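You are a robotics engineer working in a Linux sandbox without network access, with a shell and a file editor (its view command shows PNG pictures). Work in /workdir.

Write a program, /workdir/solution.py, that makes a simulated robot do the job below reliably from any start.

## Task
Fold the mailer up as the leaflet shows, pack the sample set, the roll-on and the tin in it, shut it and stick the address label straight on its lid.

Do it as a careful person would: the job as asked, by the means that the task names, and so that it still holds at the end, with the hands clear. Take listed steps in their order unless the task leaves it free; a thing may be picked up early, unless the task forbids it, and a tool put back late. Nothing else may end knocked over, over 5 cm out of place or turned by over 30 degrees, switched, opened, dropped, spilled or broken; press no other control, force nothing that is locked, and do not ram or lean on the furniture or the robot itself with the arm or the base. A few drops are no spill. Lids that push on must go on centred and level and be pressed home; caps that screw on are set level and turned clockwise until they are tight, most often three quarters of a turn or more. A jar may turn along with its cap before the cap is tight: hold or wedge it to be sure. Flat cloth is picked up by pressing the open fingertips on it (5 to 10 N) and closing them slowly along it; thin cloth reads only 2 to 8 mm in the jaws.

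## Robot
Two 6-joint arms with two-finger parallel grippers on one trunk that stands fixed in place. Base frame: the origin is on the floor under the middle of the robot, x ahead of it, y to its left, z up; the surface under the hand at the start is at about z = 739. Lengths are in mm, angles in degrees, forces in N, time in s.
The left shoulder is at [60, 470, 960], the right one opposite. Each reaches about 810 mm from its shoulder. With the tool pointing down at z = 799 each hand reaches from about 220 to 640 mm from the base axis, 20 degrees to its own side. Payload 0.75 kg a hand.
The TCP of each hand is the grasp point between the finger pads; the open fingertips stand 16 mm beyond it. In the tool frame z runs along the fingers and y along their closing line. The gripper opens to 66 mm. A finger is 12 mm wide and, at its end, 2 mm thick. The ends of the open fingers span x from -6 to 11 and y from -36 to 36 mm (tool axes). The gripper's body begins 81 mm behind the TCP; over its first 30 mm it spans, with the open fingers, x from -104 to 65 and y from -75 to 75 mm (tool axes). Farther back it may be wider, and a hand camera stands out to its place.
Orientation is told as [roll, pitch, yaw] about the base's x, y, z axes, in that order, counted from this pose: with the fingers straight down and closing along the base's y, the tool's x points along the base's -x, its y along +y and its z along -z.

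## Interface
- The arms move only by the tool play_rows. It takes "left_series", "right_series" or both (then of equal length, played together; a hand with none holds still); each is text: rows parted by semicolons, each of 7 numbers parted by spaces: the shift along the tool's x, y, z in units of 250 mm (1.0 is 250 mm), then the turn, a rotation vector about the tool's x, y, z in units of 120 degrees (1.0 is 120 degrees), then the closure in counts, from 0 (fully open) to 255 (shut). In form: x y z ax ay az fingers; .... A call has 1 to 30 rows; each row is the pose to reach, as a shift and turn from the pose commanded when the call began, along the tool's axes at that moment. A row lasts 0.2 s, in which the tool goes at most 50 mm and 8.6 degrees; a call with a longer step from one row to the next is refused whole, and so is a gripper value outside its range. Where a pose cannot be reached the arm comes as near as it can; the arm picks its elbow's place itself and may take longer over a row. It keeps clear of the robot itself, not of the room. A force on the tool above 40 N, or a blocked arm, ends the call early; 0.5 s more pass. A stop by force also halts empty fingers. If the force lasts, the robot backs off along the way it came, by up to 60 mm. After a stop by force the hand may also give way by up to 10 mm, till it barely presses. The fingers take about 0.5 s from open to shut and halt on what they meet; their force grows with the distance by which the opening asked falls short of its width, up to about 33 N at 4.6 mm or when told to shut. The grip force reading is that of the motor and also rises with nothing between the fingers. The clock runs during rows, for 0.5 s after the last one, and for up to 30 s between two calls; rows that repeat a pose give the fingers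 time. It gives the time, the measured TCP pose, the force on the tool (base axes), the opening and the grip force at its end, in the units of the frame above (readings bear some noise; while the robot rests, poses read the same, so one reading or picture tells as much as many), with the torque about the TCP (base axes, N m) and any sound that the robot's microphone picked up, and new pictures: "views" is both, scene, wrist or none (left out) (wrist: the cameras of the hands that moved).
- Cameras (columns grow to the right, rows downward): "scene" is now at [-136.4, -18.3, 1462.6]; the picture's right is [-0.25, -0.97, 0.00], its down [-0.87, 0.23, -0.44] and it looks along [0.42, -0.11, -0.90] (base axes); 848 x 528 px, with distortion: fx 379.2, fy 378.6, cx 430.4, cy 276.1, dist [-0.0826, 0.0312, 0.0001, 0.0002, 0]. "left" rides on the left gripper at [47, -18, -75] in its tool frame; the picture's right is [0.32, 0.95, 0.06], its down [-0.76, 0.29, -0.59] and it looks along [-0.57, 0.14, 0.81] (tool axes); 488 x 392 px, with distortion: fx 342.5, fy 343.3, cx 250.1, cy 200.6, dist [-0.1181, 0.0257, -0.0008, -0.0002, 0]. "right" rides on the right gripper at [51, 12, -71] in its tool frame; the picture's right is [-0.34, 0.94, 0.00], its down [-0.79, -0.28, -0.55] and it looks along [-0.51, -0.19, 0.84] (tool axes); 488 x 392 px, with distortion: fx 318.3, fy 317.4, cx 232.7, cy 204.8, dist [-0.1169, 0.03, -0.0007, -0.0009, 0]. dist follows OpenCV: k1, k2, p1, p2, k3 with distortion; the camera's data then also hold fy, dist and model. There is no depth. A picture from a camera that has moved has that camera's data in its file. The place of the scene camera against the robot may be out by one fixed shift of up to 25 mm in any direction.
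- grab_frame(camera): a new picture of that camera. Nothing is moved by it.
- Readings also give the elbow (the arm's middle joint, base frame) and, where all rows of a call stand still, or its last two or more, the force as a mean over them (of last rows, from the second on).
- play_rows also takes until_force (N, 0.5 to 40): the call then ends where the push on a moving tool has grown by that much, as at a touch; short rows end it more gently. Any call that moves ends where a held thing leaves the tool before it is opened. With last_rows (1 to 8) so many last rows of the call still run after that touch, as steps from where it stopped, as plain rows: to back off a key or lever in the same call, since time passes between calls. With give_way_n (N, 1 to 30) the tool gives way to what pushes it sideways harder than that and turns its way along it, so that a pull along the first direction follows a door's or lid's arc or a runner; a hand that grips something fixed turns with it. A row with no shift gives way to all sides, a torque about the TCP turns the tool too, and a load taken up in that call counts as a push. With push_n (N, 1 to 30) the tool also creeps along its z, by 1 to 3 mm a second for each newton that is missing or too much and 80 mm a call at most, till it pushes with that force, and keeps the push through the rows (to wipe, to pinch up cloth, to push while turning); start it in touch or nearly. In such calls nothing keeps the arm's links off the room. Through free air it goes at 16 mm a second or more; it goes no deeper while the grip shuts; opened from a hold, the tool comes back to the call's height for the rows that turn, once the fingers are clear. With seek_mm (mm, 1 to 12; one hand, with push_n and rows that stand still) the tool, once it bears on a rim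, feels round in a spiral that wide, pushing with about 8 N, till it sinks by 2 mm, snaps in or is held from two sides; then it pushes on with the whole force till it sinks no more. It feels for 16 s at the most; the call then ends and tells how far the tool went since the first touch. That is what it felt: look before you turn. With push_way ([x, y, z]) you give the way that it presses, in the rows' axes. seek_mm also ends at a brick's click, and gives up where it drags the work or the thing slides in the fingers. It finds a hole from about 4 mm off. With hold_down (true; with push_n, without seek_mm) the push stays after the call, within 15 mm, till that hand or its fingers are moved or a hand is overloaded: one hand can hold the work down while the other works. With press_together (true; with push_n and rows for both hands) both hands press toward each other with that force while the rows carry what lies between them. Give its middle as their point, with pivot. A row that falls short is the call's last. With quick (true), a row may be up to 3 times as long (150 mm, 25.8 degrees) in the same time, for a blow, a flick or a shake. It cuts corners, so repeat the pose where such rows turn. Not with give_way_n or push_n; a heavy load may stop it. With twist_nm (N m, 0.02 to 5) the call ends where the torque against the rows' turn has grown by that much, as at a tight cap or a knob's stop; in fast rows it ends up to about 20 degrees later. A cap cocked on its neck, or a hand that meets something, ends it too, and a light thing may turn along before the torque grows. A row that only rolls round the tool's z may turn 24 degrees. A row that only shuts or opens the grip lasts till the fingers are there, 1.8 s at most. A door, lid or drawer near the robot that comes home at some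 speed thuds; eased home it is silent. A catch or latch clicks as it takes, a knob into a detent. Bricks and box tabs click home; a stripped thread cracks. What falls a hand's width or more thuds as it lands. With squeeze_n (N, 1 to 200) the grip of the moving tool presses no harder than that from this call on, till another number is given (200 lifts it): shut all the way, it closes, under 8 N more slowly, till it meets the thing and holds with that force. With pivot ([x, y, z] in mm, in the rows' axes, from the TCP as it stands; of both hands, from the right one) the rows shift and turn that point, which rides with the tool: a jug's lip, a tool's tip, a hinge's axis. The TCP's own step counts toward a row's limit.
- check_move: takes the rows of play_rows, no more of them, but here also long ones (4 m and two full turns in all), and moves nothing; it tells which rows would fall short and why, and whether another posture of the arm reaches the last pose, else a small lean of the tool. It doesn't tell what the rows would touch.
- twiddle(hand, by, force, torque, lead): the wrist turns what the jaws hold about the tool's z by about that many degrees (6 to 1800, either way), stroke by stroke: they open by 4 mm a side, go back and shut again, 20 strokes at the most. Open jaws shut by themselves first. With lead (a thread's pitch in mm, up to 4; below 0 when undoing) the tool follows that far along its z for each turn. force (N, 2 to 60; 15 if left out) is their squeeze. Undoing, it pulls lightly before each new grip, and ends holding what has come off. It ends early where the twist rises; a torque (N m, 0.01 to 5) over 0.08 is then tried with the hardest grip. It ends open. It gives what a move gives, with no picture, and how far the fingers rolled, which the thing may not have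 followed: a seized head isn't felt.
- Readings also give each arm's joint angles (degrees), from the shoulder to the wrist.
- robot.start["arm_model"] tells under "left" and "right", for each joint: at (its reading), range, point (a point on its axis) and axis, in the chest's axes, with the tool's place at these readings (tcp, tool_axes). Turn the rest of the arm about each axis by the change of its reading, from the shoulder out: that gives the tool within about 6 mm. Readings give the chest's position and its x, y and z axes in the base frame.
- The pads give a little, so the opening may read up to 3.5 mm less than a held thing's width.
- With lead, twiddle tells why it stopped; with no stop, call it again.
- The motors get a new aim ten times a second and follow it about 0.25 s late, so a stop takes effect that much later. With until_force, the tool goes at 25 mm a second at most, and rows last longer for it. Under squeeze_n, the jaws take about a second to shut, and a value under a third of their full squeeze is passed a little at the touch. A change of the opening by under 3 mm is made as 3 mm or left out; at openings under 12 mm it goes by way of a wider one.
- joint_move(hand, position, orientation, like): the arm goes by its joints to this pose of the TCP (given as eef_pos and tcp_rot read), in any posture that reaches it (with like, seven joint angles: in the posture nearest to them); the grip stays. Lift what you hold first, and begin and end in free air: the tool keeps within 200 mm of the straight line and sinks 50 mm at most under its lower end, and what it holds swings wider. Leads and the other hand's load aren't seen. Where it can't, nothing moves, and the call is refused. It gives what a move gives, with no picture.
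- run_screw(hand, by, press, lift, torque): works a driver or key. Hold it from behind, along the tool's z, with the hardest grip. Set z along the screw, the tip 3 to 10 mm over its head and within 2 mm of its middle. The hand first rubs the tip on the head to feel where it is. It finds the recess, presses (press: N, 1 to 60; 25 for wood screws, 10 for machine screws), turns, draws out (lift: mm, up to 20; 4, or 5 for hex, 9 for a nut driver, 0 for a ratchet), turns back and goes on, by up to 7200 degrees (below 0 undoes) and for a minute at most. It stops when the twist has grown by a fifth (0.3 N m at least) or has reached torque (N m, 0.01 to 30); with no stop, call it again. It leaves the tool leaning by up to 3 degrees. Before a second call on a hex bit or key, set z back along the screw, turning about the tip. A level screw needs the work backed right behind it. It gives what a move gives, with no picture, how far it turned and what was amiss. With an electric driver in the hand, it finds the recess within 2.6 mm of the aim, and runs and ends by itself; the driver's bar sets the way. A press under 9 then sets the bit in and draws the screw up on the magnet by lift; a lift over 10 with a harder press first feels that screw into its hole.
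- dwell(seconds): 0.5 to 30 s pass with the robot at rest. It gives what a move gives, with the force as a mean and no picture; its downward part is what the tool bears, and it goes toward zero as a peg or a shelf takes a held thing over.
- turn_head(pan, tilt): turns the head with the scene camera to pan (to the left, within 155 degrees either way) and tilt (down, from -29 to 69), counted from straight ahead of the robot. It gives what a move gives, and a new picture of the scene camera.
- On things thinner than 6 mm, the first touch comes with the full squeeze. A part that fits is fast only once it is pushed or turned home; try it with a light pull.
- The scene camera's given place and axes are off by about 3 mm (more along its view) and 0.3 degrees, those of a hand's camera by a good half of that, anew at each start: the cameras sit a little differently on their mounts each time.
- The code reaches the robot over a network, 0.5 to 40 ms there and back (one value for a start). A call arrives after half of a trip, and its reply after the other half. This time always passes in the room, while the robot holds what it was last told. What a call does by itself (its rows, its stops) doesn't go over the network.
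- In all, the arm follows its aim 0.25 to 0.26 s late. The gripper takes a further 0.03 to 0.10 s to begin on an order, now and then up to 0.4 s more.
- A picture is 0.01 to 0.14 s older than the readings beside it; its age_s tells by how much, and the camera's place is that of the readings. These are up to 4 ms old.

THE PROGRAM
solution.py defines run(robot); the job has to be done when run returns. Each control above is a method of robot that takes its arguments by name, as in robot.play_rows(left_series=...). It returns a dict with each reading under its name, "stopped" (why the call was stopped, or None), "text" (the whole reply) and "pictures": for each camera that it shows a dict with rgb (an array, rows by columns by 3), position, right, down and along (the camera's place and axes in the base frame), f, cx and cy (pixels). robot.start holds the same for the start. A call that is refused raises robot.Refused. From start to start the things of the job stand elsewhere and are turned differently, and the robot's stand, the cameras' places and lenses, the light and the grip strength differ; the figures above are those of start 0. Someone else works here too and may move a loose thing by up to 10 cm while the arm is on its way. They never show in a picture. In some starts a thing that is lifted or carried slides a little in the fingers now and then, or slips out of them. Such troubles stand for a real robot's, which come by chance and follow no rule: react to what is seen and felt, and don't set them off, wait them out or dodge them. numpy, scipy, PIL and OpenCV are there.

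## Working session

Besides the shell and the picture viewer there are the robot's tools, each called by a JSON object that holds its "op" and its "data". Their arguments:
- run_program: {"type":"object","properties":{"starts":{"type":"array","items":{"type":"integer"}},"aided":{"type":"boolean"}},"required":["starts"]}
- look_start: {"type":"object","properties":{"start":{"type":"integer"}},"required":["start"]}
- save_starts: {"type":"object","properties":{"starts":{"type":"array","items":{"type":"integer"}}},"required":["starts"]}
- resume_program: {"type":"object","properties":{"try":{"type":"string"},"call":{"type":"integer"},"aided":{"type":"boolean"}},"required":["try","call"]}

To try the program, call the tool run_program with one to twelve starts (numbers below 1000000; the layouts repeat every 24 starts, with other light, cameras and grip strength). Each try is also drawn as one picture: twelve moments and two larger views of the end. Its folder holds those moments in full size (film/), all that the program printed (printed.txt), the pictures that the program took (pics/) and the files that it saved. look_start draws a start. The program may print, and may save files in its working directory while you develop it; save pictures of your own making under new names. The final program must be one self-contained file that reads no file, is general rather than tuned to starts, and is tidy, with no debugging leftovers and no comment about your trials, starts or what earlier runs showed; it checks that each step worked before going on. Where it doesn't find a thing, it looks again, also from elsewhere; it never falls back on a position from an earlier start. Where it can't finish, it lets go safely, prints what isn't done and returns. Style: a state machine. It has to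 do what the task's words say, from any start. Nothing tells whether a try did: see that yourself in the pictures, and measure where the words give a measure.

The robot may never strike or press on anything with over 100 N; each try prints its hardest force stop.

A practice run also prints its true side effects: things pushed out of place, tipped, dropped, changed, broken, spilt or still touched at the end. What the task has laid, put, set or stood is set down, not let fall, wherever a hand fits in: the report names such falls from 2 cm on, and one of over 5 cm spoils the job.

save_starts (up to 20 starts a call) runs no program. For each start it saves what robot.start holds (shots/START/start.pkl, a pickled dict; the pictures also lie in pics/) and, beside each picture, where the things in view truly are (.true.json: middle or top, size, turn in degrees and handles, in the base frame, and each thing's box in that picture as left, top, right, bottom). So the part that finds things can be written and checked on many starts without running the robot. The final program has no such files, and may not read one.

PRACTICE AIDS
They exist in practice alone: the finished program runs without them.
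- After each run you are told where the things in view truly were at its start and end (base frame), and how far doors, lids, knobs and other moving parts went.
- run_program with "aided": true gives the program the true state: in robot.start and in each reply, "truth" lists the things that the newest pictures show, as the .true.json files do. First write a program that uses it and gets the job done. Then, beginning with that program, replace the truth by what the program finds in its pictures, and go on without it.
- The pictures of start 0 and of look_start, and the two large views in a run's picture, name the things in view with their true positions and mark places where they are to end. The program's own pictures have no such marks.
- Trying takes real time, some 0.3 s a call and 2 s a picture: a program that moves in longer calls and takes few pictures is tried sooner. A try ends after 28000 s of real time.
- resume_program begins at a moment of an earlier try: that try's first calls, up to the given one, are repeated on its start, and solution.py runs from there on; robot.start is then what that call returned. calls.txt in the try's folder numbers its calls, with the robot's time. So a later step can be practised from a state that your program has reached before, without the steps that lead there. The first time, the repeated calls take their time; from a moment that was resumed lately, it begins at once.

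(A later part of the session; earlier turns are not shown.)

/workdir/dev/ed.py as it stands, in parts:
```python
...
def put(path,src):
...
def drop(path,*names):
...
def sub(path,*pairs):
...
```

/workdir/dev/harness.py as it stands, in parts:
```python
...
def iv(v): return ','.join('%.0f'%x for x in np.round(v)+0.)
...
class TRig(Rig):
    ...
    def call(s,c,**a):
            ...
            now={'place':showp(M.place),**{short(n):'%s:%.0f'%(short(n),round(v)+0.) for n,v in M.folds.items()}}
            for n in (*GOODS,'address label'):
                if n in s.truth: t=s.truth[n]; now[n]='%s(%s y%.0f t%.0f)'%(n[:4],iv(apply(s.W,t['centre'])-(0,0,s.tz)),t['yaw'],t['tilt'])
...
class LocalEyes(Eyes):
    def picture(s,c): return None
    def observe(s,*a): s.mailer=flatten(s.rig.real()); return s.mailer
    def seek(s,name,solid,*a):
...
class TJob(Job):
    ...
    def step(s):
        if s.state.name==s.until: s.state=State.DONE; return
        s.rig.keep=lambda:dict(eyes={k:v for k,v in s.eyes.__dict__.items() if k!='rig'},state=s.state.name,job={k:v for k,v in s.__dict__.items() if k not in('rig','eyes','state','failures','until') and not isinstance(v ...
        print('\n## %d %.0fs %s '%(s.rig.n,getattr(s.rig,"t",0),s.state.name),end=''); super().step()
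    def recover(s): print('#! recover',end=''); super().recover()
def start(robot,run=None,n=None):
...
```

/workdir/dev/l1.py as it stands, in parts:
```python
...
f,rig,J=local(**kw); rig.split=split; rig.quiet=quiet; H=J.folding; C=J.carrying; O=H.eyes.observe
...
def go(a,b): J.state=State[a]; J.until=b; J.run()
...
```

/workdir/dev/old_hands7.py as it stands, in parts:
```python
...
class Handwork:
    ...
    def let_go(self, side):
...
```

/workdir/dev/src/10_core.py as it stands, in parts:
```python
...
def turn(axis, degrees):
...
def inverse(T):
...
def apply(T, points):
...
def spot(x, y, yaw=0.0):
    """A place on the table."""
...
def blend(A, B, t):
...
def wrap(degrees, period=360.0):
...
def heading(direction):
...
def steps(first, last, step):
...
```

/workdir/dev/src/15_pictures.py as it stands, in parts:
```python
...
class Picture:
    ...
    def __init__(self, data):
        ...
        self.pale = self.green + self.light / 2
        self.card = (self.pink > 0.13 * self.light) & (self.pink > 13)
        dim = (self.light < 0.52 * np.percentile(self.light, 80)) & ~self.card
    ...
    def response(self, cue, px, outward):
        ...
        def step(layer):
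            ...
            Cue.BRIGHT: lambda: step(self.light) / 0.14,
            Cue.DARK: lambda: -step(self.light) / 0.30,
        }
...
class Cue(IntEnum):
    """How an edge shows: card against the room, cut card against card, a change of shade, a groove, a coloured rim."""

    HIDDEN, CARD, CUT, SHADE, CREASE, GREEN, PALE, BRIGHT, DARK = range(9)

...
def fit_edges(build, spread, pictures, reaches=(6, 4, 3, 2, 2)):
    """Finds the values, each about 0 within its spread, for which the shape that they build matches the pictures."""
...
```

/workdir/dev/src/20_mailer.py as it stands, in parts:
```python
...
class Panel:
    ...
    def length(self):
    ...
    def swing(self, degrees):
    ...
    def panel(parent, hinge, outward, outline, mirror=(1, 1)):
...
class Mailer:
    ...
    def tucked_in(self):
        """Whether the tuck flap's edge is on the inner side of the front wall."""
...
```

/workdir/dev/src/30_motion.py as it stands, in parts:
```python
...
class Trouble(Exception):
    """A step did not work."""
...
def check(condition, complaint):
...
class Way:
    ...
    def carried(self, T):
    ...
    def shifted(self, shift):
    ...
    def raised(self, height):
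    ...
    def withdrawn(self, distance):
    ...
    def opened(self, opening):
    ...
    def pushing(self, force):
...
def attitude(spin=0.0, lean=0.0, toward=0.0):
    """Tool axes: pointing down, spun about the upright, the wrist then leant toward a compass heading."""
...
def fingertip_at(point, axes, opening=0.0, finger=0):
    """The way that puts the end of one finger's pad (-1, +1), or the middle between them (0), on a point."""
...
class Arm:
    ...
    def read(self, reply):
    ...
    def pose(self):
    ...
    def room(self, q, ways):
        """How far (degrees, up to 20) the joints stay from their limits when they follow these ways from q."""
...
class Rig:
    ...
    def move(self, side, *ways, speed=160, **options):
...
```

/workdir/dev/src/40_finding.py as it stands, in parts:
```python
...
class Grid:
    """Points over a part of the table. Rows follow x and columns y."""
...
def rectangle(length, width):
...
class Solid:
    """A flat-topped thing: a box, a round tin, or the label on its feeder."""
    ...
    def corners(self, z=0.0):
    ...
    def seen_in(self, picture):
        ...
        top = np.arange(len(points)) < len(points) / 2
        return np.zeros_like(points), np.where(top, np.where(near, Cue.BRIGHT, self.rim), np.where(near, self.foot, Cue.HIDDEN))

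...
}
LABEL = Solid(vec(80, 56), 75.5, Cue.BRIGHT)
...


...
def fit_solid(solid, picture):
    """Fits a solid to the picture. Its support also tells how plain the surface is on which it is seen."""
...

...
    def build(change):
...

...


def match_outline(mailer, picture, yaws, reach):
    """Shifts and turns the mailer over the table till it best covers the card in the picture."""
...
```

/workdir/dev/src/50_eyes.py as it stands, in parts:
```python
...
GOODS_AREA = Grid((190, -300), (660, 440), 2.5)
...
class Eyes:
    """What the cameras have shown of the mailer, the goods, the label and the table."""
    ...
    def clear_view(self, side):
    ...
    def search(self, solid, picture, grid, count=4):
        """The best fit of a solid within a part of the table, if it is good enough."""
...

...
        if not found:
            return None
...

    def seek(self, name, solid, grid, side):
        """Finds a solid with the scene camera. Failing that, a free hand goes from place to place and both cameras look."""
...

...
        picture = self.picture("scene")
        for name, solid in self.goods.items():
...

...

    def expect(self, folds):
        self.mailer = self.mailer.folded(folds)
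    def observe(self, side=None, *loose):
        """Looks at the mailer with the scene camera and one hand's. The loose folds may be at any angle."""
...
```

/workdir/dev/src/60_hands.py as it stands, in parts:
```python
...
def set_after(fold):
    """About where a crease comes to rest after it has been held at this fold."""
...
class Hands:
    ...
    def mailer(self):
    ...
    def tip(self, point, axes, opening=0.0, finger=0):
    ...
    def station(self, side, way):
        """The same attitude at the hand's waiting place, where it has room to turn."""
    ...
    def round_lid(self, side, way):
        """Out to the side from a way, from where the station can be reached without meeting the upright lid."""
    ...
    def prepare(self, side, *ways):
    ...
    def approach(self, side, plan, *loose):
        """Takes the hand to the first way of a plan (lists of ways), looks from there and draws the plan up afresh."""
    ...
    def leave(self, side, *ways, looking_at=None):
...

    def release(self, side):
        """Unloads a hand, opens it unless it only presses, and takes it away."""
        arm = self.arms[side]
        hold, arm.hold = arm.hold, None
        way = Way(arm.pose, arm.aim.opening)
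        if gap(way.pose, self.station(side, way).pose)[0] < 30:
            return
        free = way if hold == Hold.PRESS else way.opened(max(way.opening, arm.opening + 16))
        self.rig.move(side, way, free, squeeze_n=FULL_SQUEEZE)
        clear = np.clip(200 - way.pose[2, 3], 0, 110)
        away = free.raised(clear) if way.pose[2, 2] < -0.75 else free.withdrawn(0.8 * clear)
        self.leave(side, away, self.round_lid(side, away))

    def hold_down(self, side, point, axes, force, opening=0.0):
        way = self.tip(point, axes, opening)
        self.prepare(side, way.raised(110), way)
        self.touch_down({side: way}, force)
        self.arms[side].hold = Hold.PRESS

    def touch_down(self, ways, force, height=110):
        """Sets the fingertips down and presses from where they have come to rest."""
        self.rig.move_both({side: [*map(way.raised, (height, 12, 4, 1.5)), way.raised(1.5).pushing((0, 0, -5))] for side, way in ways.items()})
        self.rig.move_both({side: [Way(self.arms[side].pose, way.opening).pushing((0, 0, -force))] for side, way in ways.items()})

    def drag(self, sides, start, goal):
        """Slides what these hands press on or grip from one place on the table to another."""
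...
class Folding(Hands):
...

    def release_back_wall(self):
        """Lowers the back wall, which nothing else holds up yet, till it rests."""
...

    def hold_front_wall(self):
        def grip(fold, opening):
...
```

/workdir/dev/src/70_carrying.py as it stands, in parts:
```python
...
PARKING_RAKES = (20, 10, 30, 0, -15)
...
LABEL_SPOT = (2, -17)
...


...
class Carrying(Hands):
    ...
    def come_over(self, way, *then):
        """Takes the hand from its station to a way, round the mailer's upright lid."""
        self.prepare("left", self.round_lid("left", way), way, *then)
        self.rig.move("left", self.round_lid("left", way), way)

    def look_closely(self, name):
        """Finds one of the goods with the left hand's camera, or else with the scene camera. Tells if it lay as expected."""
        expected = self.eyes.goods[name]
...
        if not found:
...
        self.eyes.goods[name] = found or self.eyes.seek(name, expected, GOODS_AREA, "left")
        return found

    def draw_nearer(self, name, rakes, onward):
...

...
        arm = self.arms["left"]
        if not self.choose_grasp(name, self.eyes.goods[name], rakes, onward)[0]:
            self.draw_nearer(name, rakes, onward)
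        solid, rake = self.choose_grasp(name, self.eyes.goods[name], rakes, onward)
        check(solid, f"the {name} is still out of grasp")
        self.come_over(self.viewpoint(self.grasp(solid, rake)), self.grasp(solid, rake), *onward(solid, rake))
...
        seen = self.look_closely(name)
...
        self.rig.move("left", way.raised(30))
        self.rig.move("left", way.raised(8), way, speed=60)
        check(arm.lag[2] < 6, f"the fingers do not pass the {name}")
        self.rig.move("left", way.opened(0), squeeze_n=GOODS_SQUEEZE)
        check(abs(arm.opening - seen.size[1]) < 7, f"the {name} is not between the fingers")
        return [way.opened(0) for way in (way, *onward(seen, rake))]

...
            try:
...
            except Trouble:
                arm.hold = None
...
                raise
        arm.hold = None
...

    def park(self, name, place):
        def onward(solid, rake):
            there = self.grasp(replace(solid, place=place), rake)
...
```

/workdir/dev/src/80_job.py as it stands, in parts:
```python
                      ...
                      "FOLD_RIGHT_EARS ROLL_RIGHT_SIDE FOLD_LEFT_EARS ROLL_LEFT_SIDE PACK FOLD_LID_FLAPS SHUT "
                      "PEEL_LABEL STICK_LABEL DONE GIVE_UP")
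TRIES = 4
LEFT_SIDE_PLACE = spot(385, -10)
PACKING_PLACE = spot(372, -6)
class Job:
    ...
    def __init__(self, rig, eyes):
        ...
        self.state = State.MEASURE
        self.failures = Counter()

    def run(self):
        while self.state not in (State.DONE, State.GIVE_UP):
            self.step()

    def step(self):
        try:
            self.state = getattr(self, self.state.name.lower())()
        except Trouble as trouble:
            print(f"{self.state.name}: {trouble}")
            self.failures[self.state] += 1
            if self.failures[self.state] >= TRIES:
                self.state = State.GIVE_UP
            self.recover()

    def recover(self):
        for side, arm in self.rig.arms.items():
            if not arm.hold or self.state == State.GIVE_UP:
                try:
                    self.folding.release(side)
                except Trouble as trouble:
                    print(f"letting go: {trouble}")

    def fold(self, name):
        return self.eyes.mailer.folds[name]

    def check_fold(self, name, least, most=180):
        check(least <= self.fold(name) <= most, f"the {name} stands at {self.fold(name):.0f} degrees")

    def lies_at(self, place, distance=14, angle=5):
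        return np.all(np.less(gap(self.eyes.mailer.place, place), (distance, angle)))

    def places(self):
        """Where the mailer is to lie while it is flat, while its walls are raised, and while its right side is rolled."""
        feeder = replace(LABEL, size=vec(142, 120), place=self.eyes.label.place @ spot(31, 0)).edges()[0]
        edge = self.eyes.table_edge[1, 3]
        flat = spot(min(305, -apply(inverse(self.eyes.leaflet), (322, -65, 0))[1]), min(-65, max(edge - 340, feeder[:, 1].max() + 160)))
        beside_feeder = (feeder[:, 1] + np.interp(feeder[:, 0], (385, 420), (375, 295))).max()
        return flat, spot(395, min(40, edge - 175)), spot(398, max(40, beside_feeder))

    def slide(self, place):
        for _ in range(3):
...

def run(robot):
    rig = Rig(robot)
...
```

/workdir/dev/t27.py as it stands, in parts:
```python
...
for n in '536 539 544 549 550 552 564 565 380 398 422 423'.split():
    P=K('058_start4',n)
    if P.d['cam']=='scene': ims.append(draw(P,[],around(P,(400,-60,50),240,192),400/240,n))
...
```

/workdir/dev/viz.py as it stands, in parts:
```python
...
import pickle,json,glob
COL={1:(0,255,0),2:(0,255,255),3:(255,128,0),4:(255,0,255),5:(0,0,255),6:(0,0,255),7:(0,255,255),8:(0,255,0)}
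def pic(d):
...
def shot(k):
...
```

```bash
cd /workdir/dev && cat > e_.py <<'E'
from ed import *
f='70_carrying.py'
drop(f,'round_lid')
s=open('src/'+f).read().replace('self.round_lid(','self.round_lid("left", ')
s=s[:s.index('    def carry(self')]+'''    def pick_up(self, name, rakes, onward):
        """Shuts the fingers on one of the goods. Gives the ways from there on."""
        arm = self.arms["left"]
        if not self.choose_grasp(name, self.eyes.goods[name], rakes, onward)[0]:
            self.draw_nearer(name, rakes, onward)
        solid, rake = self.choose_grasp(name, self.eyes.goods[name], rakes, onward)
        check(solid, f"the {name} is still out of grasp")
        self.come_over(self.viewpoint(self.grasp(solid, rake)), self.grasp(solid, rake), *onward(solid, rake))
        seen = self.look_closely(name)
        check(seen and gap(seen.place, solid.place)[0] < 25, f"the {name} has been moved")
        yaw = heading(solid.place[:3, 0])
        solid = replace(seen, place=spot(*seen.place[:2, 3], yaw + (not seen.round) * wrap(heading(seen.place[:3, 0]) - yaw, 180)))
        way = self.grasp(solid, rake)
        self.rig.move("left", way.raised(30))
        self.rig.move("left", way.raised(8), way, speed=60)
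        check(arm.lag[2] < 6, f"the fingers do not pass the {name}")
        self.rig.move("left", way.opened(0), squeeze_n=GOODS_SQUEEZE)
        check(abs(arm.opening - solid.size[1]) < 7, f"the {name} is not between the fingers")
        return [way.opened(0) for way in (way, *onward(solid, rake))]

    def carry(self, name, path):
        """Carries what the fingers hold to the end of a path and lets go. If the hand is stopped, it sets it back."""
        arm, solid = self.arms["left"], self.eyes.goods[name]
        width, arm.hold = arm.opening, Hold.GOODS
        for reached, way in enumerate(path[1:]):
            try:
                self.rig.move("left", way, speed=120 if reached < len(path) - 3 else 50)
                check(arm.opening > width / 2, f"the {name} has slipped out of the fingers")
            except Trouble:
                arm.hold = None
                self.rig.move("left", *[Way(arm.pose)] * 5)
                if arm.opening > width / 2:
                    self.rig.move("left", *path[reached::-1], speed=60)
                self.eyes.goods[name] = replace(solid, place=pose((*arm.pose[:2, 3], 0), solid.place[:3, :3]))
                raise
        arm.hold = None
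        self.rig.move("left", path[-1].opened(width + 8), squeeze_n=FULL_SQUEEZE)

    def park(self, name, place):
        def onward(solid, rake):
            there = self.grasp(replace(solid, place=place), rake)
            return [self.grasp(solid, rake).raised(30), there.raised(30), there.raised(8), there.raised(-1)]

        self.carry(name, self.pick_up(name, PARKING_RAKES, onward))
        self.eyes.goods[name] = replace(self.eyes.goods[name], place=place)
        way = self.arms["left"].aim
        self.rig.move("left", way.raised(30), self.viewpoint(way))
        if self.look_closely(name):
            self.leave("left", self.round_lid("left", self.viewpoint(way)))

    def next_lane(self, width):
        """Where across the mailer and how high the next of the goods is set, and to which side (if any) it is then pushed."""
        spans = sorted((solid.corners()[:, 1].min(), solid.corners()[:, 1].max()) for solid in self.eyes.packed.values())
        bounds = [-PACKING_WIDTH / 2, *itertools.chain(*spans), PACKING_WIDTH / 2]
        low, high = max(zip(bounds[::2], bounds[1::2]), key=lambda free: free[1] - free[0])
        side = 0 if len(self.eyes.goods) == 1 else 1 if high == bounds[-1] else -1 if low == bounds[0] else 0
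        lane = 24 * side if side else np.clip((low + high) / 2, -28, 28)
        if min(lane - low, high - lane) < width / 2 + 2:
            return 0, CARD + max(solid.height for solid in self.eyes.packed.values()), 0
        return lane, CARD, side

    def pack(self, name):
        """Lays one of the goods in the mailer and pushes it aside to make room for the next."""
        width = self.eyes.goods[name].size[1]
        lane, level, side = self.next_lane(width)

        def inside(way, u, v, z):
            return way.shifted(self.mailer.place[:3, :3] @ (u, v - lane, z))

        def onward(solid, rake):
            lifted = self.grasp(solid, rake).raised(30)
            there = self.grasp(replace(solid, place=self.mailer.place @ spot(0, lane, 180)), rake).raised(level)
            return [lifted, self.round_lid("left", lifted), inside(there, -15, 260, 100), inside(there, -8, lane, 100),
                    *map(there.raised, (85, 8, -1))]

        self.carry(name, self.pick_up(name, PACKING_RAKES, onward))
        way = self.arms["left"].aim
        self.eyes.packed[name] = replace(self.eyes.goods.pop(name), place=spot(0, side * (PACKING_WIDTH - width) / 2 if side else lane))
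        if side:
            shut, behind, pushed = way.opened(0), lane - side * (width / 2 + 10), side * (PACKING_WIDTH / 2 - width)
            self.rig.move("left", way.raised(25), *(inside(shut, 0, behind, z) for z in (25, 25, 5)), speed=80)
            self.rig.move("left", inside(shut, 0, pushed, 5), inside(shut, 0, pushed - 11 * side, 7), speed=40)
        self.rig.move("left", self.arms["left"].aim.raised(25), inside(way.opened(30), -5, 0, 100))
        over = inside(way.opened(FULL_OPENING), -25, 0, 130)
        self.rig.move("left", over)
        self.eyes.look_inside()
        self.leave("left", over.shifted((0, 150, 20)))


class Labelling(Hands):
    """Takes the label off its feeder and sticks it on the lid."""

    def laying(self, u, z, opening=0.0):
        return self.tip((LABEL_SPOT[0] + u, LABEL_SPOT[1], z), attitude(-90, 62, 180), opening)

    def dabbing(self, u):
        return self.tip((LABEL_SPOT[0] + u, LABEL_SPOT[1], LID_HEIGHT + 1), attitude(-90, 30, 90))

    def peel(self):
        def at_label(x, z, opening=0.0):
            return fingertip_at((x, 0, self.eyes.label.height + z), attitude(-90, 65, 180), opening).carried(self.eyes.label.place)

        self.prepare("right", at_label(-65, 50, FULL_OPENING), at_label(-55, 3), at_label(-LABEL_GRIP, 0))
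        self.rig.move("right", at_label(-65, 50, FULL_OPENING))
        seen = self.eyes.search_near(self.eyes.label, self.eyes.picture("right"), 30)
        check(seen, "the label is no longer where it was")
        self.eyes.label = replace(self.eyes.label, place=blend(self.eyes.label.place, seen.place, 0.5))
        self.rig.move("right", at_label(-55, 30, 24), at_label(-55, 4, 24), at_label(-LABEL_GRIP, 3, 24), speed=80)
        self.rig.move("right", *(at_label(-LABEL_GRIP, 4, opening) for opening in (12, 6, 0, 0)))
        self.arms["right"].hold = Hold.LABEL
        self.rig.move("right", at_label(-39, 6), at_label(-49, 20), speed=30)
        self.rig.move("right", at_label(-55, 70), speed=50)

    def inspect_label(self):
        """Looks at the label in the right hand with the left hand's camera. Gives how it is shifted and turned in the fingers."""
        arm = self.arms["right"]
        pinch = arm.pose @ pose((0, 0, FINGERTIP), attitude(-90, 90, 180).T)
        fit = fit_held_label(self.eyes.label, pinch, self.eyes.picture("left"))
        if fit.support < 0.35:
            arm.hold = None
            raise Trouble("the label is not in the fingers")
        return spot(*fit.values[:3])

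    def stick(self):
        """The right hand lays the label on the lid, and lets go once the left hand has pressed the far end on."""
        arm, keys = self.arms["right"], ((-20, 150), (-20, 128), (-20, 115), (-23, 98), (-26, 88), (-28, 79))
        down = [self.laying(*key) for key in keys]
        self.prepare("left", self.dabbing(25).withdrawn(105), self.dabbing(25))
        self.rig.move("left", self.dabbing(25).withdrawn(105))
        self.eyes.observe("left")
        if arm.room(arm.q, [arm.aim, *down]) < 2:
            self.rig.swing("right", [self.station("right", down[0]), *down])
        self.rig.move("right", *(self.laying(*key) for key in keys[:2]))
        pinch = self.mailer.place @ spot(LABEL_SPOT[0] - LABEL_GRIP, LABEL_SPOT[1])
        correction = pinch @ inverse(self.inspect_label()) @ inverse(pinch)

        def laying(*key):
            return self.laying(*key).carried(correction)

        self.rig.move("right", *(laying(*key) for key in keys[1:]), speed=30)
        self.dab(25)
        self.rig.move("right", laying(-28, 80, 6), laying(-28, 82, 14), laying(-28, 82, 14))
        arm.hold = None
        self.rig.move("right", laying(-45, 82, 14), speed=20)
        self.leave("right", laying(-45, 150, 14))
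        self.rig.move("left", self.arms["left"].aim.raised(12))

    def smooth(self):
        """Presses the laid label on along its length. Gives where it lies on the mailer."""
        above = self.dabbing(0).withdrawn(110)
        if gap(self.arms["left"].pose, above.pose)[0] > 150:
            self.prepare("left", above, self.dabbing(0))
            self.rig.move("left", above)
        for u in (0, -27):
            self.dab(u)
            self.rig.move("left", self.dabbing(u).raised(12))
        self.rig.move("left", above)
        self.eyes.observe("left", "lid")
        expected = replace(self.eyes.label, place=self.mailer.place @ spot(*LABEL_SPOT), height=LID_HEIGHT)
        seen = self.eyes.search_near(expected, self.eyes.picture("left"), 40)
        self.leave("left", above)
        seen = seen or self.eyes.search_near(expected, self.eyes.picture("scene"), 40)
        check(seen, "the label is not seen on the lid")
        return inverse(self.mailer.place) @ seen.place

    def dab(self, u):
        way = self.dabbing(u)
        self.rig.move("left", way.raised(11), way.raised(3), way, way.pushing((0, 0, -5)), speed=80)
'''
open('src/'+f,'w').write(s)
sub(f,'LABEL_SPOT = (2, -17)\n','PACKING_WIDTH = 150\nLABEL_SPOT = (2, -17)\nLID_HEIGHT = 72\n')
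put(f,'''    def look_closely(self, name):
        """Finds one of the goods with the left hand's camera, or else with the scene camera. Tells if it lay as expected."""
        expected = self.eyes.goods[name]
        found = self.eyes.search_near(expected, self.eyes.picture("left"), 70)
        if not found:
            self.leave("left", self.round_lid("left", self.arms["left"].aim))
        self.eyes.goods[name] = found or self.eyes.seek(name, expected, GOODS_AREA, "left")
        return found
''')
sub('40_finding.py','LABEL = Solid(vec(80, 56), 75.5, Cue.BRIGHT)\n','LABEL = Solid(vec(80, 56), 75.5, Cue.BRIGHT)\nLABEL_GRIP = 29\n',
'def match_outline(','''def fit_held_label(label, pinch, picture):
    """Fits the label's shift, turn, droop and height against the place where it is pinched."""
    def build(change):
        droop = pose((0, 0, change[4]), turn("y", 7 + change[3]))
        return replace(label, height=0, place=pinch @ spot(*change[:3]) @ droop @ spot(LABEL_GRIP, 0))

    return fit_edges(build, [5, 5, 6, 4, 1.5], [picture], (20, 14, 10, 6, 4, 3))


def match_outline(''')
sub('50_eyes.py','    def seek(self, name','''    def search_near(self, solid, picture, reach):
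        """Finds a solid near where it is thought to be, and keeps it the same way round."""
        middle, yaw = solid.place[:2, 3], heading(solid.place[:3, 0])
        found = self.search(solid, picture, Grid(middle - reach, middle + reach + 1, 2))
        if not found:
            return None
        return replace(found, place=spot(*found.place[:2, 3], yaw + (not solid.round) * wrap(heading(found.place[:3, 0]) - yaw, 180)))

    def seek(self, name''',
'    def expect(self','''    def review_goods(self):
        """Looks whether any of the goods on the table lies elsewhere by now."""
        picture = self.picture("scene")
        for name, solid in self.goods.items():
            if not self.search_near(solid, picture, 12):
                self.goods[name] = self.search(solid, picture, GOODS_AREA) or solid

    def look_inside(self):
        """Measures with the left hand's camera where the packed goods lie on the mailer's floor."""
        place = self.observe("left").place
        picture = self.picture("left")
        picture.T = pose((0, 0, -CARD)) @ picture.T
        for name, solid in self.packed.items():
            found = self.search_near(replace(solid, place=place @ solid.place), picture, 25)
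            self.packed[name] = replace(found, place=inverse(place) @ found.place) if found else solid

    def expect(self''')
sub(f,'''        yaw = heading(solid.place[:3, 0])
        solid = replace(seen, place=spot(*seen.place[:2, 3], yaw + (not seen.round) * wrap(heading(seen.place[:3, 0]) - yaw, 180)))
        way = self.grasp(solid, rake)
        self.rig.move("left", way.raised(30))''','''        way = self.grasp(seen, rake)
        self.rig.move("left", way.raised(30))''',
'''        seen = self.look_closely(name)
''','''        self.eyes.goods[name] = solid
        seen = self.look_closely(name)
''','abs(arm.opening - solid.size[1])','abs(arm.opening - seen.size[1])','(way, *onward(solid, rake))]','(way, *onward(seen, rake))]')
E
python3 e_.py && cat S.py build.py && cat > t28.py <<'E'
from viz import *
from harness import showp,iv
P=K('058_start4','552'); d=P.d; t=d['truth']['address label']; print(t)
pinch=d['arms']['right']['pose']@pose((0,0,FINGERTIP),attitude(-90,90,180).T); print(pinch.round(2))
ims=[]
for off in ((0,0,0),(5,-5,8),(-6,6,-10),(0,8,15)):
    p=pinch@spot(*off); f=fit_held_label(LABEL,p,P); print(off,f.values.round(1),round(f.support,2),iv(f.shape.place[:3,3]),heading(f.shape.place[:3,1])-90, iv(apply(d['W'],t['centre'])-(0,0,d['tz'])))
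ims.append(draw(P,[f.shape],sc=1.5))
P=K('058_start4','564'); print('absent',fit_held_label(LABEL,pinch,P).support)
e=Eyes.__new__(Eyes)
for n in ('564','565','536','539','088'):
    P=K('058_start4',n); d=P.d; t=d['truth']['address label']; c=apply(d['W'],t['centre'])-(0,0,d['tz'])
    L=replace(LABEL,place=spot(c[0]+5,c[1]-4,t['yaw']+90),height=72 if n[:2]=='56' else 75.5); g=e.search_near(L,P,30); print(n,iv(c),t['yaw']+90,g and (g.place[:2,3].round(1),round(heading(g.place[:3,0]),1),g.size.round(1),fit_solid(g,P).support))
    if g and n in('536','564'): ims.append(draw(P,[g],sc=1))
sheet(ims,3)
E
python3 t28.py
```

```text
import build
build.load(globals())
np.set_printoptions(suppress=True,precision=1,linewidth=200)
import glob,sys
def text(): return '\n\n'.join(open(f).read().rstrip('\n')+'\n' for f in sorted(glob.glob('/workdir/dev/src/[0-9]*.py')))
def load(env,d='/workdir/dev/src'):
    for f in sorted(glob.glob(d+'/[0-9]*.py')): exec(compile(open(f).read(),f,'exec'),env)
if __name__=='__main__': open('/workdir/solution.py','w').write(text())
{'name': 'address label', 'centre': [407.0, -15.0, 828.0], 'size': [56.0, 80.0, 0.0], 'yaw': -87.0, 'tilt': 34, 'foot_top_z': [806.0, 850.0], 'n': 552}
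[[  0.9  -0.1   0.5 370.9]
 [  0.1   1.    0.  -15.4]
 [ -0.5  -0.    0.9 113.2]
 [  0.    0.    0.    1. ]]
(0, 0, 0) [ 0.7 -0.5 -1.5 -1.9  0.8] 0.79 396,-15,98 2.9485070235858046 397,-14,96
(5, -5, 8) [-3.6  4.4 -9.1 -2.1  0.4] 0.79 396,-15,97 3.3003944720786507 397,-14,96
(-6, 6, -10) [ 3.5 -3.7  8.9 -4.4  1.9] 0.59 394,-13,101 3.2846753450848496 397,-14,96
(0, 8, 15) [ 1.7 -7.1 -6.2  0.1  0.8] 0.19 397,-8,96 12.03171115359558 397,-14,96
absent 0.28973531650026907
564 393,-14,72 3.0 (array([404.6, -27.8]), 91.6, array([80. , 56.8]), np.float32(0.5565685))
565 393,-14,72 3.0 (array([383.8, -15.7]), 2.5, array([80. , 56.5]), np.float32(0.57237965))
536 457,-389,76 27.0 (array([ 462.9, -374.2]), 117.0, array([80.1, 56.7]), np.float32(0.58694625))
539 457,-389,76 27.0 (array([ 457. , -390.3]), 27.1, array([81., 56.]), np.float32(0.81991214))
088 457,-389,76 27.0 (array([ 457.7, -390.2]), 26.7, array([80.8, 56.8]), np.float32(0.9091497))
```

View /workdir/pics/m.png

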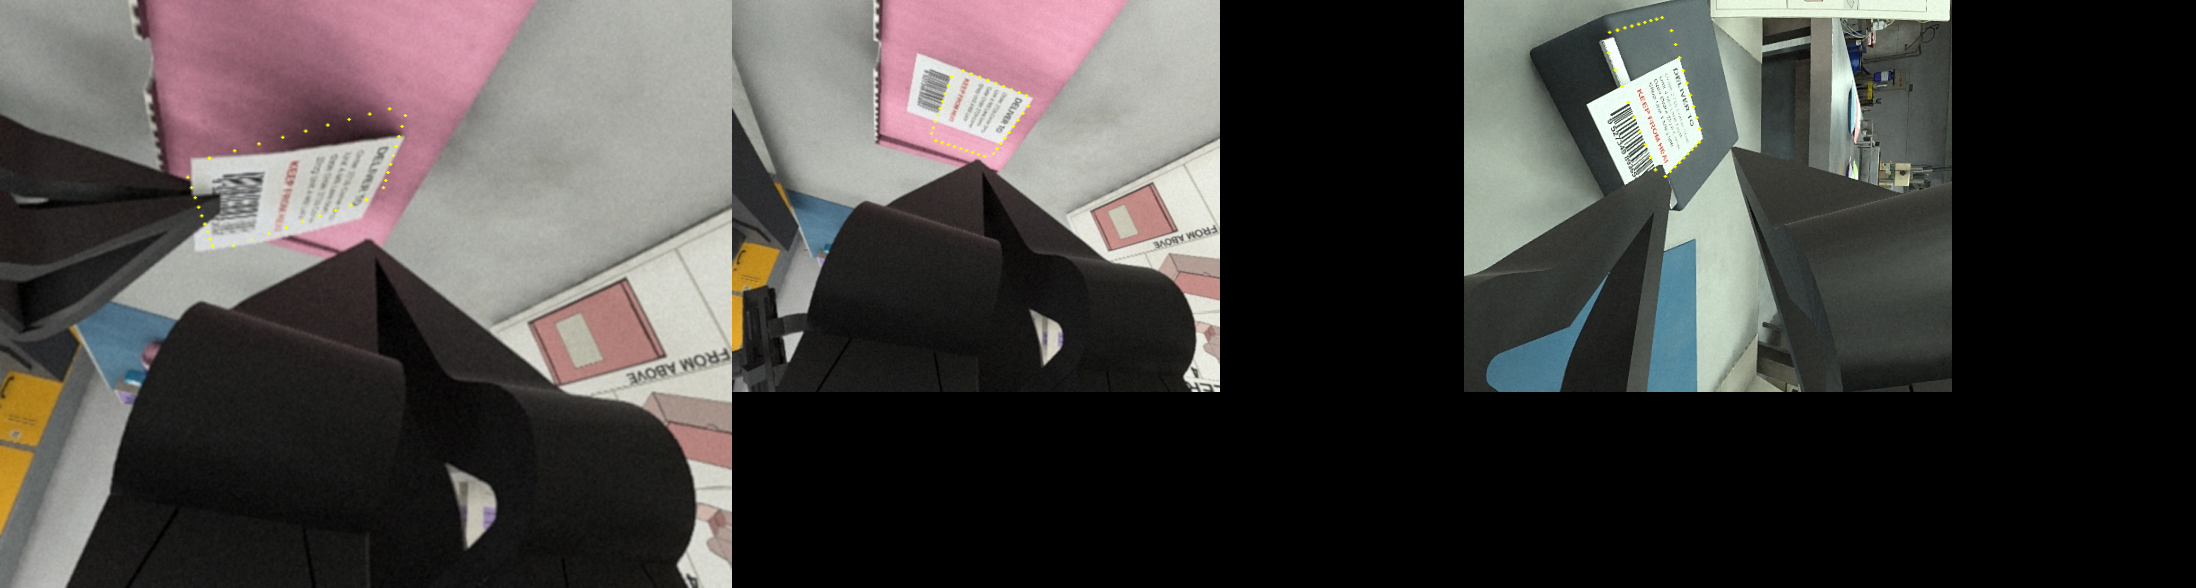

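```bash
cd /workdir/dev && cat > e_.py <<'E'
from ed import *
sub('15_pictures.py','        self.card = (self.pink','        self.paper = cv2.morphologyEx(np.minimum.reduce([red, green, blue]), cv2.MORPH_CLOSE, np.ones((7, 7)))\n        self.card = (self.pink',
'            Cue.DARK:','            Cue.PAPER: lambda: step(self.paper) / 0.14,\n            Cue.DARK:','BRIGHT, DARK = range(9)','BRIGHT, PAPER, DARK = range(10)')
sub('40_finding.py','75.5, Cue.BRIGHT)','75.5, Cue.PAPER)','np.where(top, np.where(near, Cue.BRIGHT, self.rim)','np.where(top, np.where(near & bool(self.foot), Cue.BRIGHT, self.rim)')
put('40_finding.py','''def fit_held_label(label, pinch, picture):
    """Fits the label's shift, turn, droop and height against the place where it is pinched."""
    def build(change):
        droop = pose((0, 0, change[4]), turn("y", 6 + change[3]))
        return replace(label, height=0, place=pinch @ spot(*change[:3]) @ droop @ spot(LABEL_GRIP, 0))

    def fitted(guess):
        fit = fit_edges(lambda change: build(guess + change), [5, 5, 6, 3, 1.5], [picture], (14, 10, 6, 4, 3))
        return replace(fit, values=guess + fit.values)

    guesses = [vec(0, shift, yaw, 0, 0) for shift in (0, -8, 8) for yaw in (0, -12, 12, -24, 24)]
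    return max(map(fitted, guesses), key=lambda fit: fit.support)
''')
E
python3 e_.py; sed -i 's/8:(0,255,0)}/8:(0,255,0),9:(0,255,0)}/' viz.py; python3 t28.py | tail -10; cat > t29.py <<'E'
from viz import *
from harness import iv
e=Eyes.__new__(Eyes)
for k in SHOTS:
    st,tr,tz=shot(k); P=pic(st['pictures']['scene']); P.T=pose((7,-8,-14-tz))@P.T; t=tr['address label']
    g=e.search(LABEL,P,LABEL_AREA); print(k,g and (iv(g.place[:2,3]-t['centre'][:2]),round(wrap(heading(g.place[:3,0])-t['yaw']-90),1),round(float(fit_solid(g,P).support),2)),end='; ')
E
python3 t29.py
```

```text
(0, 0, 0) [ 0.6 -0.1 -1.8 -0.7  1.1] 0.86 396,-15,98 2.6787085414544265 397,-14,96
(5, -5, 8) [-3.7  4.7 -9.5 -1.1  0.5] 0.88 396,-15,97 2.918178446533716 397,-14,96
(-6, 6, -10) [ 7.4 -4.5  8.1 -0.6  1.4] 0.86 396,-14,98 2.5824502459861804 397,-14,96
(0, 8, 15) [ -1.5  -8.  -16.7  -0.8   1.1] 0.86 396,-15,98 2.7508188318027322 397,-14,96
absent 0.362830251455307
564 393,-14,72 3.0 (array([392.4, -16. ]), 1.5, array([80.6, 56.3]), np.float32(0.972973))
565 393,-14,72 3.0 (array([393.5, -15.1]), 2.4, array([81.4, 56.3]), np.float32(0.9627728))
536 457,-389,76 27.0 (array([ 457.4, -390.3]), 27.1, array([81.1, 56.3]), np.float32(0.7686809))
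539 457,-389,76 27.0 (array([ 457.4, -390.4]), 27.1, array([81.3, 56.5]), np.float32(0.70949924))
088 457,-389,76 27.0 (array([ 457.9, -390.1]), 27.3, array([80.4, 56.5]), np.float32(0.7573698))
0 ('2,-2', -0.8, 0.91); 1 ('-1,-3', -1.3, 0.77); 2 ('-4,-12', -0.3, 0.84); 3 ('0,10', -0.9, 0.87); 4 ('-6,1', -0.7, 0.78); 5 ('12,-5', -0.4, 0.77); 6 ('10,-2', -0.1, 0.75); 7 ('7,-21', -2.2, 0.73); 8 ('12,-13', -0.3, 0.75); 9 ('1,-11', -0.6, 0.72); 10 ('5,-3', -0.6, 0.9); 11 ('2,-6', -1.8, 0.76); 24 ('15,-3', 0.1, 0.89); 25 ('1,0', -1.0, 0.77); 26 ('10,-3', -1.3, 0.82); 27 ('2,5', -1.0, 0.87); 28 ('14,-7', -0.2, 0.79); 29 ('-1,-12', 1.5, 0.81); 30 ('0,6', 0.6, 0.73); 31 ('7,-2', -0.8, 0.77); 32 ('1,-11', -0.2, 0.75); 33 ('0,-19', -0.5, 0.69); 34 ('-3,3', -2.3, 0.82); 35 ('5,-7', -0.2, 0.6); 
```

```bash
cd /workdir/dev && cat > e_.py <<'E'
from ed import *
sub('70_carrying.py','fit.support < 0.35','fit.support < 0.5')
f='80_job.py'
sub(f,'"PEEL_LABEL STICK_LABEL DONE GIVE_UP")\nTRIES = 4\n','''"PEEL_LABEL STICK_LABEL SMOOTH_LABEL DONE GIVE_UP")
PARTS = {"folding the mailer": State.ROLL_LEFT_SIDE, "packing the goods": State.PACK, "shutting the lid": State.SHUT,
         "sticking the label on": State.SMOOTH_LABEL}
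TRIES = 5
MOST_VISITS = 16
''','        self.failures = Counter()\n','        self.visits, self.failures, self.tab_clicks = Counter(), Counter(), Counter()\n')
put(f,'''    def run(self):
        while self.state not in (State.DONE, State.GIVE_UP):
            reached = self.state
            self.step()
        if self.state == State.GIVE_UP:
            self.let_go(SIDES)
            print("Not done:", ", ".join(part for part, last in PARTS.items() if reached.value <= last.value))

    def step(self):
        state = self.state
        self.visits[state] += 1
        try:
            self.state = getattr(self, state.name.lower())()
        except Trouble as trouble:
            print(f"{state.name}: {trouble}")
            self.failures[state] += 1
            self.let_go(side for side, arm in self.rig.arms.items() if not arm.hold)
        if self.failures[state] >= TRIES or self.visits[self.state] >= MOST_VISITS:
            self.state = State.GIVE_UP

    def recover(self):
        pass

    def lay_out(self):
        """Parks the goods, one at a time, and slides the blank square in front of the robot."""
        self.eyes.observe()
        self.eyes.review_goods()
        flat, *later = self.places()
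        blank = [panel.outline for panel in PANELS.values()]
        low_parts = [rectangle(225, 330) - (17, 0), rectangle(120, 500)]
        wanted = swept(blank + [rectangle(70, 400) + (95, 0)], flat, flat) + swept(low_parts, flat, *later, LEFT_SIDE_PLACE)
        square = self.lies_at(flat)
        moves = self.carrying.plan_parking(wanted if square else swept(blank, self.eyes.mailer.place, flat), wanted)
        if moves:
            self.carrying.park(*moves[0])
        elif square:
            return State.START_BACK_WALL
        else:
            self.slide(flat)
        return State.LAY_OUT

    def start_back_wall(self):
        if self.fold("left back ear") < 9:
            self.folding.hold_down("right", (48, -20, CARD), attitude(-90), 26)
            self.folding.crank_back_ear()
            self.check_fold("left back ear", 9)
        self.folding.hold_down("right", (-10, -20, CARD), attitude(-90), 20)
        self.folding.lift_back_wall()
        self.check_fold("back wall", 30)
        return State.MOVE_UP

    def hold_back_wall(self):
        """Sees to it that the left hand holds the back wall upright, with room for the right hand beside the mailer."""
        if self.rig.arms["left"].hold == Hold.BACK_WALL and self.fold("back wall") < 80:
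            self.folding.release("left")
        if self.rig.arms["left"].hold != Hold.BACK_WALL:
            self.folding.hold_down("right", (-22, -55, CARD), attitude(-90), 20)
            self.folding.hold_back_wall()
            self.folding.release("right")
            self.folding.slide_held("left", self.places()[2])
            self.check_fold("back wall", 80)

    def hold_front_wall(self):
        if self.rig.arms["right"].hold != Hold.FRONT_WALL:
            self.folding.hold_front_wall()

    def fold_ears(self, side):
        for end, motion in (("back", self.folding.roll_back_ear), ("front", self.folding.twist_front_ear)):
            if self.fold(f"{side} {end} ear") < 68:
                motion(side, 155)
                self.check_fold(f"{side} {end} ear", 68)

    def roll_side(self, side):
        outer, inner = side + " outer wall", side + " inner wall"
        if self.failures[self.state]:
            self.eyes.observe(None, outer, inner, outer)
        if self.fold(outer) < 25:
            self.folding.raise_side(side)
            self.check_fold(outer, 25)
        clicks = self.rig.clicks
        try:
            self.folding.roll_side(side, LEFT_SIDE_PLACE)
            self.folding.latch_side(side)
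        finally:
            self.tab_clicks[side] += self.rig.clicks - clicks
        check(self.tab_clicks[side], f"the {side} tabs have not clicked in")
        self.check_fold(outer, 82)

    def roll_right_side(self):
        self.hold_back_wall()
        self.roll_side("right")
        return State.FOLD_LEFT_EARS

    def fold_left_ears(self):
        self.hold_front_wall()
        self.fold_ears("left")
        return State.ROLL_LEFT_SIDE

    def roll_left_side(self):
        self.hold_front_wall()
        self.roll_side("left")
        if not self.lies_at(PACKING_PLACE, 20):
            self.folding.slide_held("right", PACKING_PLACE)
        return State.PACK

    def pack(self):
        def effort(name):
            solid = self.eyes.goods[name]
            graspable = self.carrying.choose_grasp(name, solid, PACKING_RAKES, lambda *_: [])[0]
            return not graspable, np.linalg.norm(solid.place[:2, 3] - self.rig.arms["left"].shoulder)

        self.folding.release("right")
        self.eyes.observe()
        if not self.lies_at(PACKING_PLACE, 35, 12):
            self.hold_front_wall()
            self.folding.slide_held("right", PACKING_PLACE)
            return State.PACK
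        self.eyes.review_goods()
        self.eyes.note_packed()
        if self.eyes.goods:
            self.carrying.pack(min(self.eyes.goods, key=effort))
        return State.PACK if self.eyes.goods else State.FOLD_LID_FLAPS

    def fold_lid_flaps(self):
        for side in SIDES:
            wing = side + " lid wing"
            if self.fold(wing) < 86:
                self.folding.hold_wall_top(OTHER[side])
                if self.fold(wing) < 55:
                    self.folding.twist_wing(side, 134)
                    self.check_fold(wing, 55)
                self.folding.roll_wing(side, 157 + 3 * min(2, self.failures[self.state]))
                self.check_fold(wing, 86)
        self.folding.hold_wall_top("left")
        self.folding.twist_tuck(100)
        self.check_fold("tuck flap", 40)
        return State.SHUT

    def shut(self):
        self.folding.hold_wall_top("left")
        self.folding.shut_lid()
        self.check_shut()
        self.folding.release("left")
        return State.PEEL_LABEL

    def peel_label(self):
        self.eyes.clear_view("right")
        self.eyes.label = self.eyes.seek("label", LABEL, LABEL_AREA, "right")
        self.labelling.peel()
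        return State.STICK_LABEL

    def stick_label(self):
        if self.rig.arms["right"].hold != Hold.LABEL:
            return State.SMOOTH_LABEL if self.labelling.laid else State.PEEL_LABEL
        self.labelling.stick()
        return State.SMOOTH_LABEL

    def smooth_label(self):
        place = self.labelling.smooth()
        self.check_shut()
        check(abs(heading(place[:3, 0])) < 6, "the label is not straight")
        return State.DONE
''')
s=open('src/'+f).read()
i=s.index('    def smooth_label'); j=s.index('def run(robot)')
s=s[:j].rstrip()+'\n\n'+s[i:].rstrip()+'\n\n\n'+s[j:i].rstrip()+'\n'
open('src/'+f,'w').write(s)
sub(f,'''    def recover(self):
        pass
''','''    def let_go(self, sides):
        for side in sides:
            try:
                self.folding.release(side)
            except Trouble as trouble:
                print(f"letting go: {trouble}")
''','    def lies_at(','''    def check_shut(self):
        self.check_fold("lid", 87)
        check(self.eyes.mailer.tucked_in(), "the tuck flap is outside the front wall")

    def lies_at(''')
sub('70_carrying.py','''on the lid."""

    def laying(self''','''on the lid."""

    laid = False

    def laying(self''','''        arm.hold = None
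        self.rig.move("right", laying(-45''','''        arm.hold, self.laid = None, True
        self.rig.move("right", laying(-45''')
g='60_hands.py'
drop(g,'release_back_wall')
sub(g,'    def hold_front_wall(self)','''    def release(self, side):
        """A back wall that no side wall holds up yet is lowered till it rests."""
        if self.arms[side].hold != Hold.BACK_WALL or self.mailer.folds["right outer wall"] > 80:
            super().release(side)
            return
        rest = self.behind_back_wall(set_after(90), 8)
        self.arms[side].hold = None
        self.rig.move(side, *map(self.behind_back_wall, steps(90, set_after(90), 6)), rest, speed=80)
        self.leave(side, rest.withdrawn(90), looking_at={"back wall": set_after(90)})

    def hold_front_wall(self)''')
put(g,'''    def hold_down(self, side, point, axes, force, opening=0.0):
        def plan():
            return [[self.tip(point, axes, opening).raised(height) for height in (110, 0)]]

        self.touch_down({side: self.approach(side, plan)[0][-1]}, force)
        self.arms[side].hold = Hold.PRESS

    def hold_wall_top(self, side):
        s = SIDES[side]
        if not self.arms[side].hold:
            self.hold_down(side, (-30, s * 89.5, 78), attitude(-s * 90, 35, s * 90), 16, 30)
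''')
E
python3 e_.py; sed -i "s/    def recover(s): print('#! recover',end=''); super().recover()/    def let_go(s,*a): print('#! recover',end=''); super().let_go(*a)/; s/'failures','until')/'failures','visits','until')/" harness.py
python3 - <<'E'
s=open('/workdir/dev/harness.py').read()
s=s.replace("    def picture(s,c): return None\n","    def picture(s,c): return type('P',(),dict(T=np.eye(4)))\n")
open('/workdir/dev/harness.py','w').write(s)
E
sed -i 's/if self.arms\[side\].hold:\r//' src/60_hands.py; grep -n "def release" src/*.py; (time python3 l1.py "k=4,quiet=1" "go('LAY_OUT','PEEL_LABEL')") 2>&1 | cut -c1-400 | tail -40
```

```text
src/60_hands.py:92:    def release(self, side):
src/60_hands.py:272:    def release(self, side):

## 0 0s LAY_OUT 
## 12 14s LAY_OUT 
## 24 29s LAY_OUT 
## 30 41s LAY_OUT 
## 30 41s START_BACK_WALL 
## 57 96s MOVE_UP 
## 65 115s START_FRONT_WALL 
## 77 143s FOLD_FRONT_WALL 
## 90 176s FOLD_RIGHT_EARS 
## 118 254s ROLL_RIGHT_SIDE 
## 153 325s FOLD_LEFT_EARS Traceback (most recent call last):
  File "/workdir/dev/l1.py", line 14, in <module>
    try: exec(sys.argv[2])
         ~~~~^^^^^^^^^^^^^
  File "<string>", line 1, in <module>
  File "/workdir/dev/l1.py", line 12, in go
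    def go(a,b): J.state=State[a]; J.until=b; J.run()
                                              ~~~~~^^
  File "/workdir/dev/src/80_job.py", line 26, in run
    self.step()
    ~~~~~~~~~^^
  File "/workdir/dev/harness.py", line 101, in step
    print('\n## %d %.0fs %s '%(s.rig.n,getattr(s.rig,"t",0),s.state.name),end=''); super().step()
                                                                                   ~~~~~~~~~~~~^^
  File "/workdir/dev/src/80_job.py", line 35, in step
    self.state = getattr(self, state.name.lower())()
                 ~~~~~~~~~~~~~~~~~~~~~~~~~~~~~~~~~^^
  File "/workdir/dev/src/80_job.py", line 175, in fold_left_ears
    self.hold_front_wall()
    ^^^^^^^^^^^^^^^^^^^^
AttributeError: 'TJob' object has no attribute 'hold_front_wall'. Did you mean: 'fold_front_wall'?

real	1m29.590s
user	1m29.705s
sys	0m0.056s
```

```bash
cd /workdir/dev && cat > e_.py <<'E'
from ed import *
f='80_job.py'
s=open('src/'+f).read()
i=s.index('    def hold_front_wall'); m=s[i:].rstrip()+'\n\n'; s=s[:i].rstrip()+'\n'
s=s.replace('    def fold_ears(',m+'    def fold_ears(')
open('src/'+f,'w').write(s)
sub('50_eyes.py','    def look_inside(','''    def note_packed(self):
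        """What has slipped from the fingers into the mailer counts as packed."""
        for name, solid in list(self.goods.items()):
            place = inverse(self.mailer.place) @ solid.place
            if np.all(np.abs(place[:2, 3]) < (56, 86)):
                self.packed[name] = replace(self.goods.pop(name), place=place)

    def look_inside(''')
E
python3 e_.py; tail -22 src/80_job.py; nproc; for k in 4 1 8; do (python3 l1.py "k=$k" "go('LAY_OUT','PEEL_LABEL')" > /tmp/l$k.txt 2>&1 &) ; done; sleep 330; cat > ov <<'E'
#!/bin/bash
for f in "$@"; do echo "== $f"; grep -a -o '^## [0-9]* [0-9]*s [A-Z_]*\|[A-Z_]\{4,\}: .*\|letting go.*\|Traceback.*\|[A-Za-z]*Error.*\|^END.*\|Not done.*' $f | sed 's/^## \([0-9]*\) [0-9]*s /\1 /' | cut -c1-260 | tr '\n' ';'; echo; done
E
chmod +x ov; ./ov /tmp/l[418].txt
```

```text
    def peel_label(self):
        self.eyes.clear_view("right")
        self.eyes.label = self.eyes.seek("label", LABEL, LABEL_AREA, "right")
        self.labelling.peel()
        return State.STICK_LABEL

    def stick_label(self):
        if self.rig.arms["right"].hold != Hold.LABEL:
            return State.SMOOTH_LABEL if self.labelling.laid else State.PEEL_LABEL
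        self.labelling.stick()
        return State.SMOOTH_LABEL

    def smooth_label(self):
        place = self.labelling.smooth()
        self.check_shut()
        check(abs(heading(place[:3, 0])) < 6, "the label is not straight")
        return State.DONE


def run(robot):
    rig = Rig(robot)
    Job(rig, Eyes(rig)).run()
2
== /tmp/l1.txt
0 LAY_OUT;12 LAY_OUT;24 LAY_OUT;30 LAY_OUT;30 START_BACK_WALL;57 MOVE_UP;65 START_FRONT_WALL;77 FOLD_FRONT_WALL;90 FOLD_RIGHT_EARS;118 ROLL_RIGHT_SIDE;153 FOLD_LEFT_EARS;172 ROLL_LEFT_SIDE;ROLL_LEFT_SIDE: the move was stopped: force;Not done: folding the mailer, packing the goods, shutting the lid, sticking the label on;END 406s (381 -20 y1) fw:87 bw:87 low:47 lwt:4 liw:33 lfe:89 lbe:85 row:90 rwt:90 riw:90 rfe:90 rbe:90 s529,309,0 r546,180,0 t230,226,0;
== /tmp/l4.txt
0 LAY_OUT;12 LAY_OUT;24 LAY_OUT;30 LAY_OUT;30 START_BACK_WALL;57 MOVE_UP;65 START_FRONT_WALL;77 FOLD_FRONT_WALL;90 FOLD_RIGHT_EARS;118 ROLL_RIGHT_SIDE;153 FOLD_LEFT_EARS;FOLD_LEFT_EARS: the left front ear stands at 32 degrees;Not done: folding the mailer, packing the goods, shutting the lid, sticking the label on;END 387s (382 -25 y2) fw:87 bw:87 lfe:32 lbe:83 row:90 rwt:90 riw:90 rfe:90 rbe:90 s572,235,0 r490,268,0 t538,144,0;
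== /tmp/l8.txt
0 LAY_OUT;12 LAY_OUT;24 LAY_OUT;30 LAY_OUT;30 START_BACK_WALL;57 MOVE_UP;71 START_FRONT_WALL;83 FOLD_FRONT_WALL;96 FOLD_RIGHT_EARS;124 ROLL_RIGHT_SIDE;159 FOLD_LEFT_EARS;FOLD_LEFT_EARS: the mailer is no longer as it was;Not done: folding the mailer, packing the goods, shutting the lid, sticking the label on;END 357s (373 5 y9) fw:83 bw:87 lbe:13 row:90 rwt:90 riw:90 rfe:90 rbe:90 s277,316,0 r555,265,0 t535,193,0;
```

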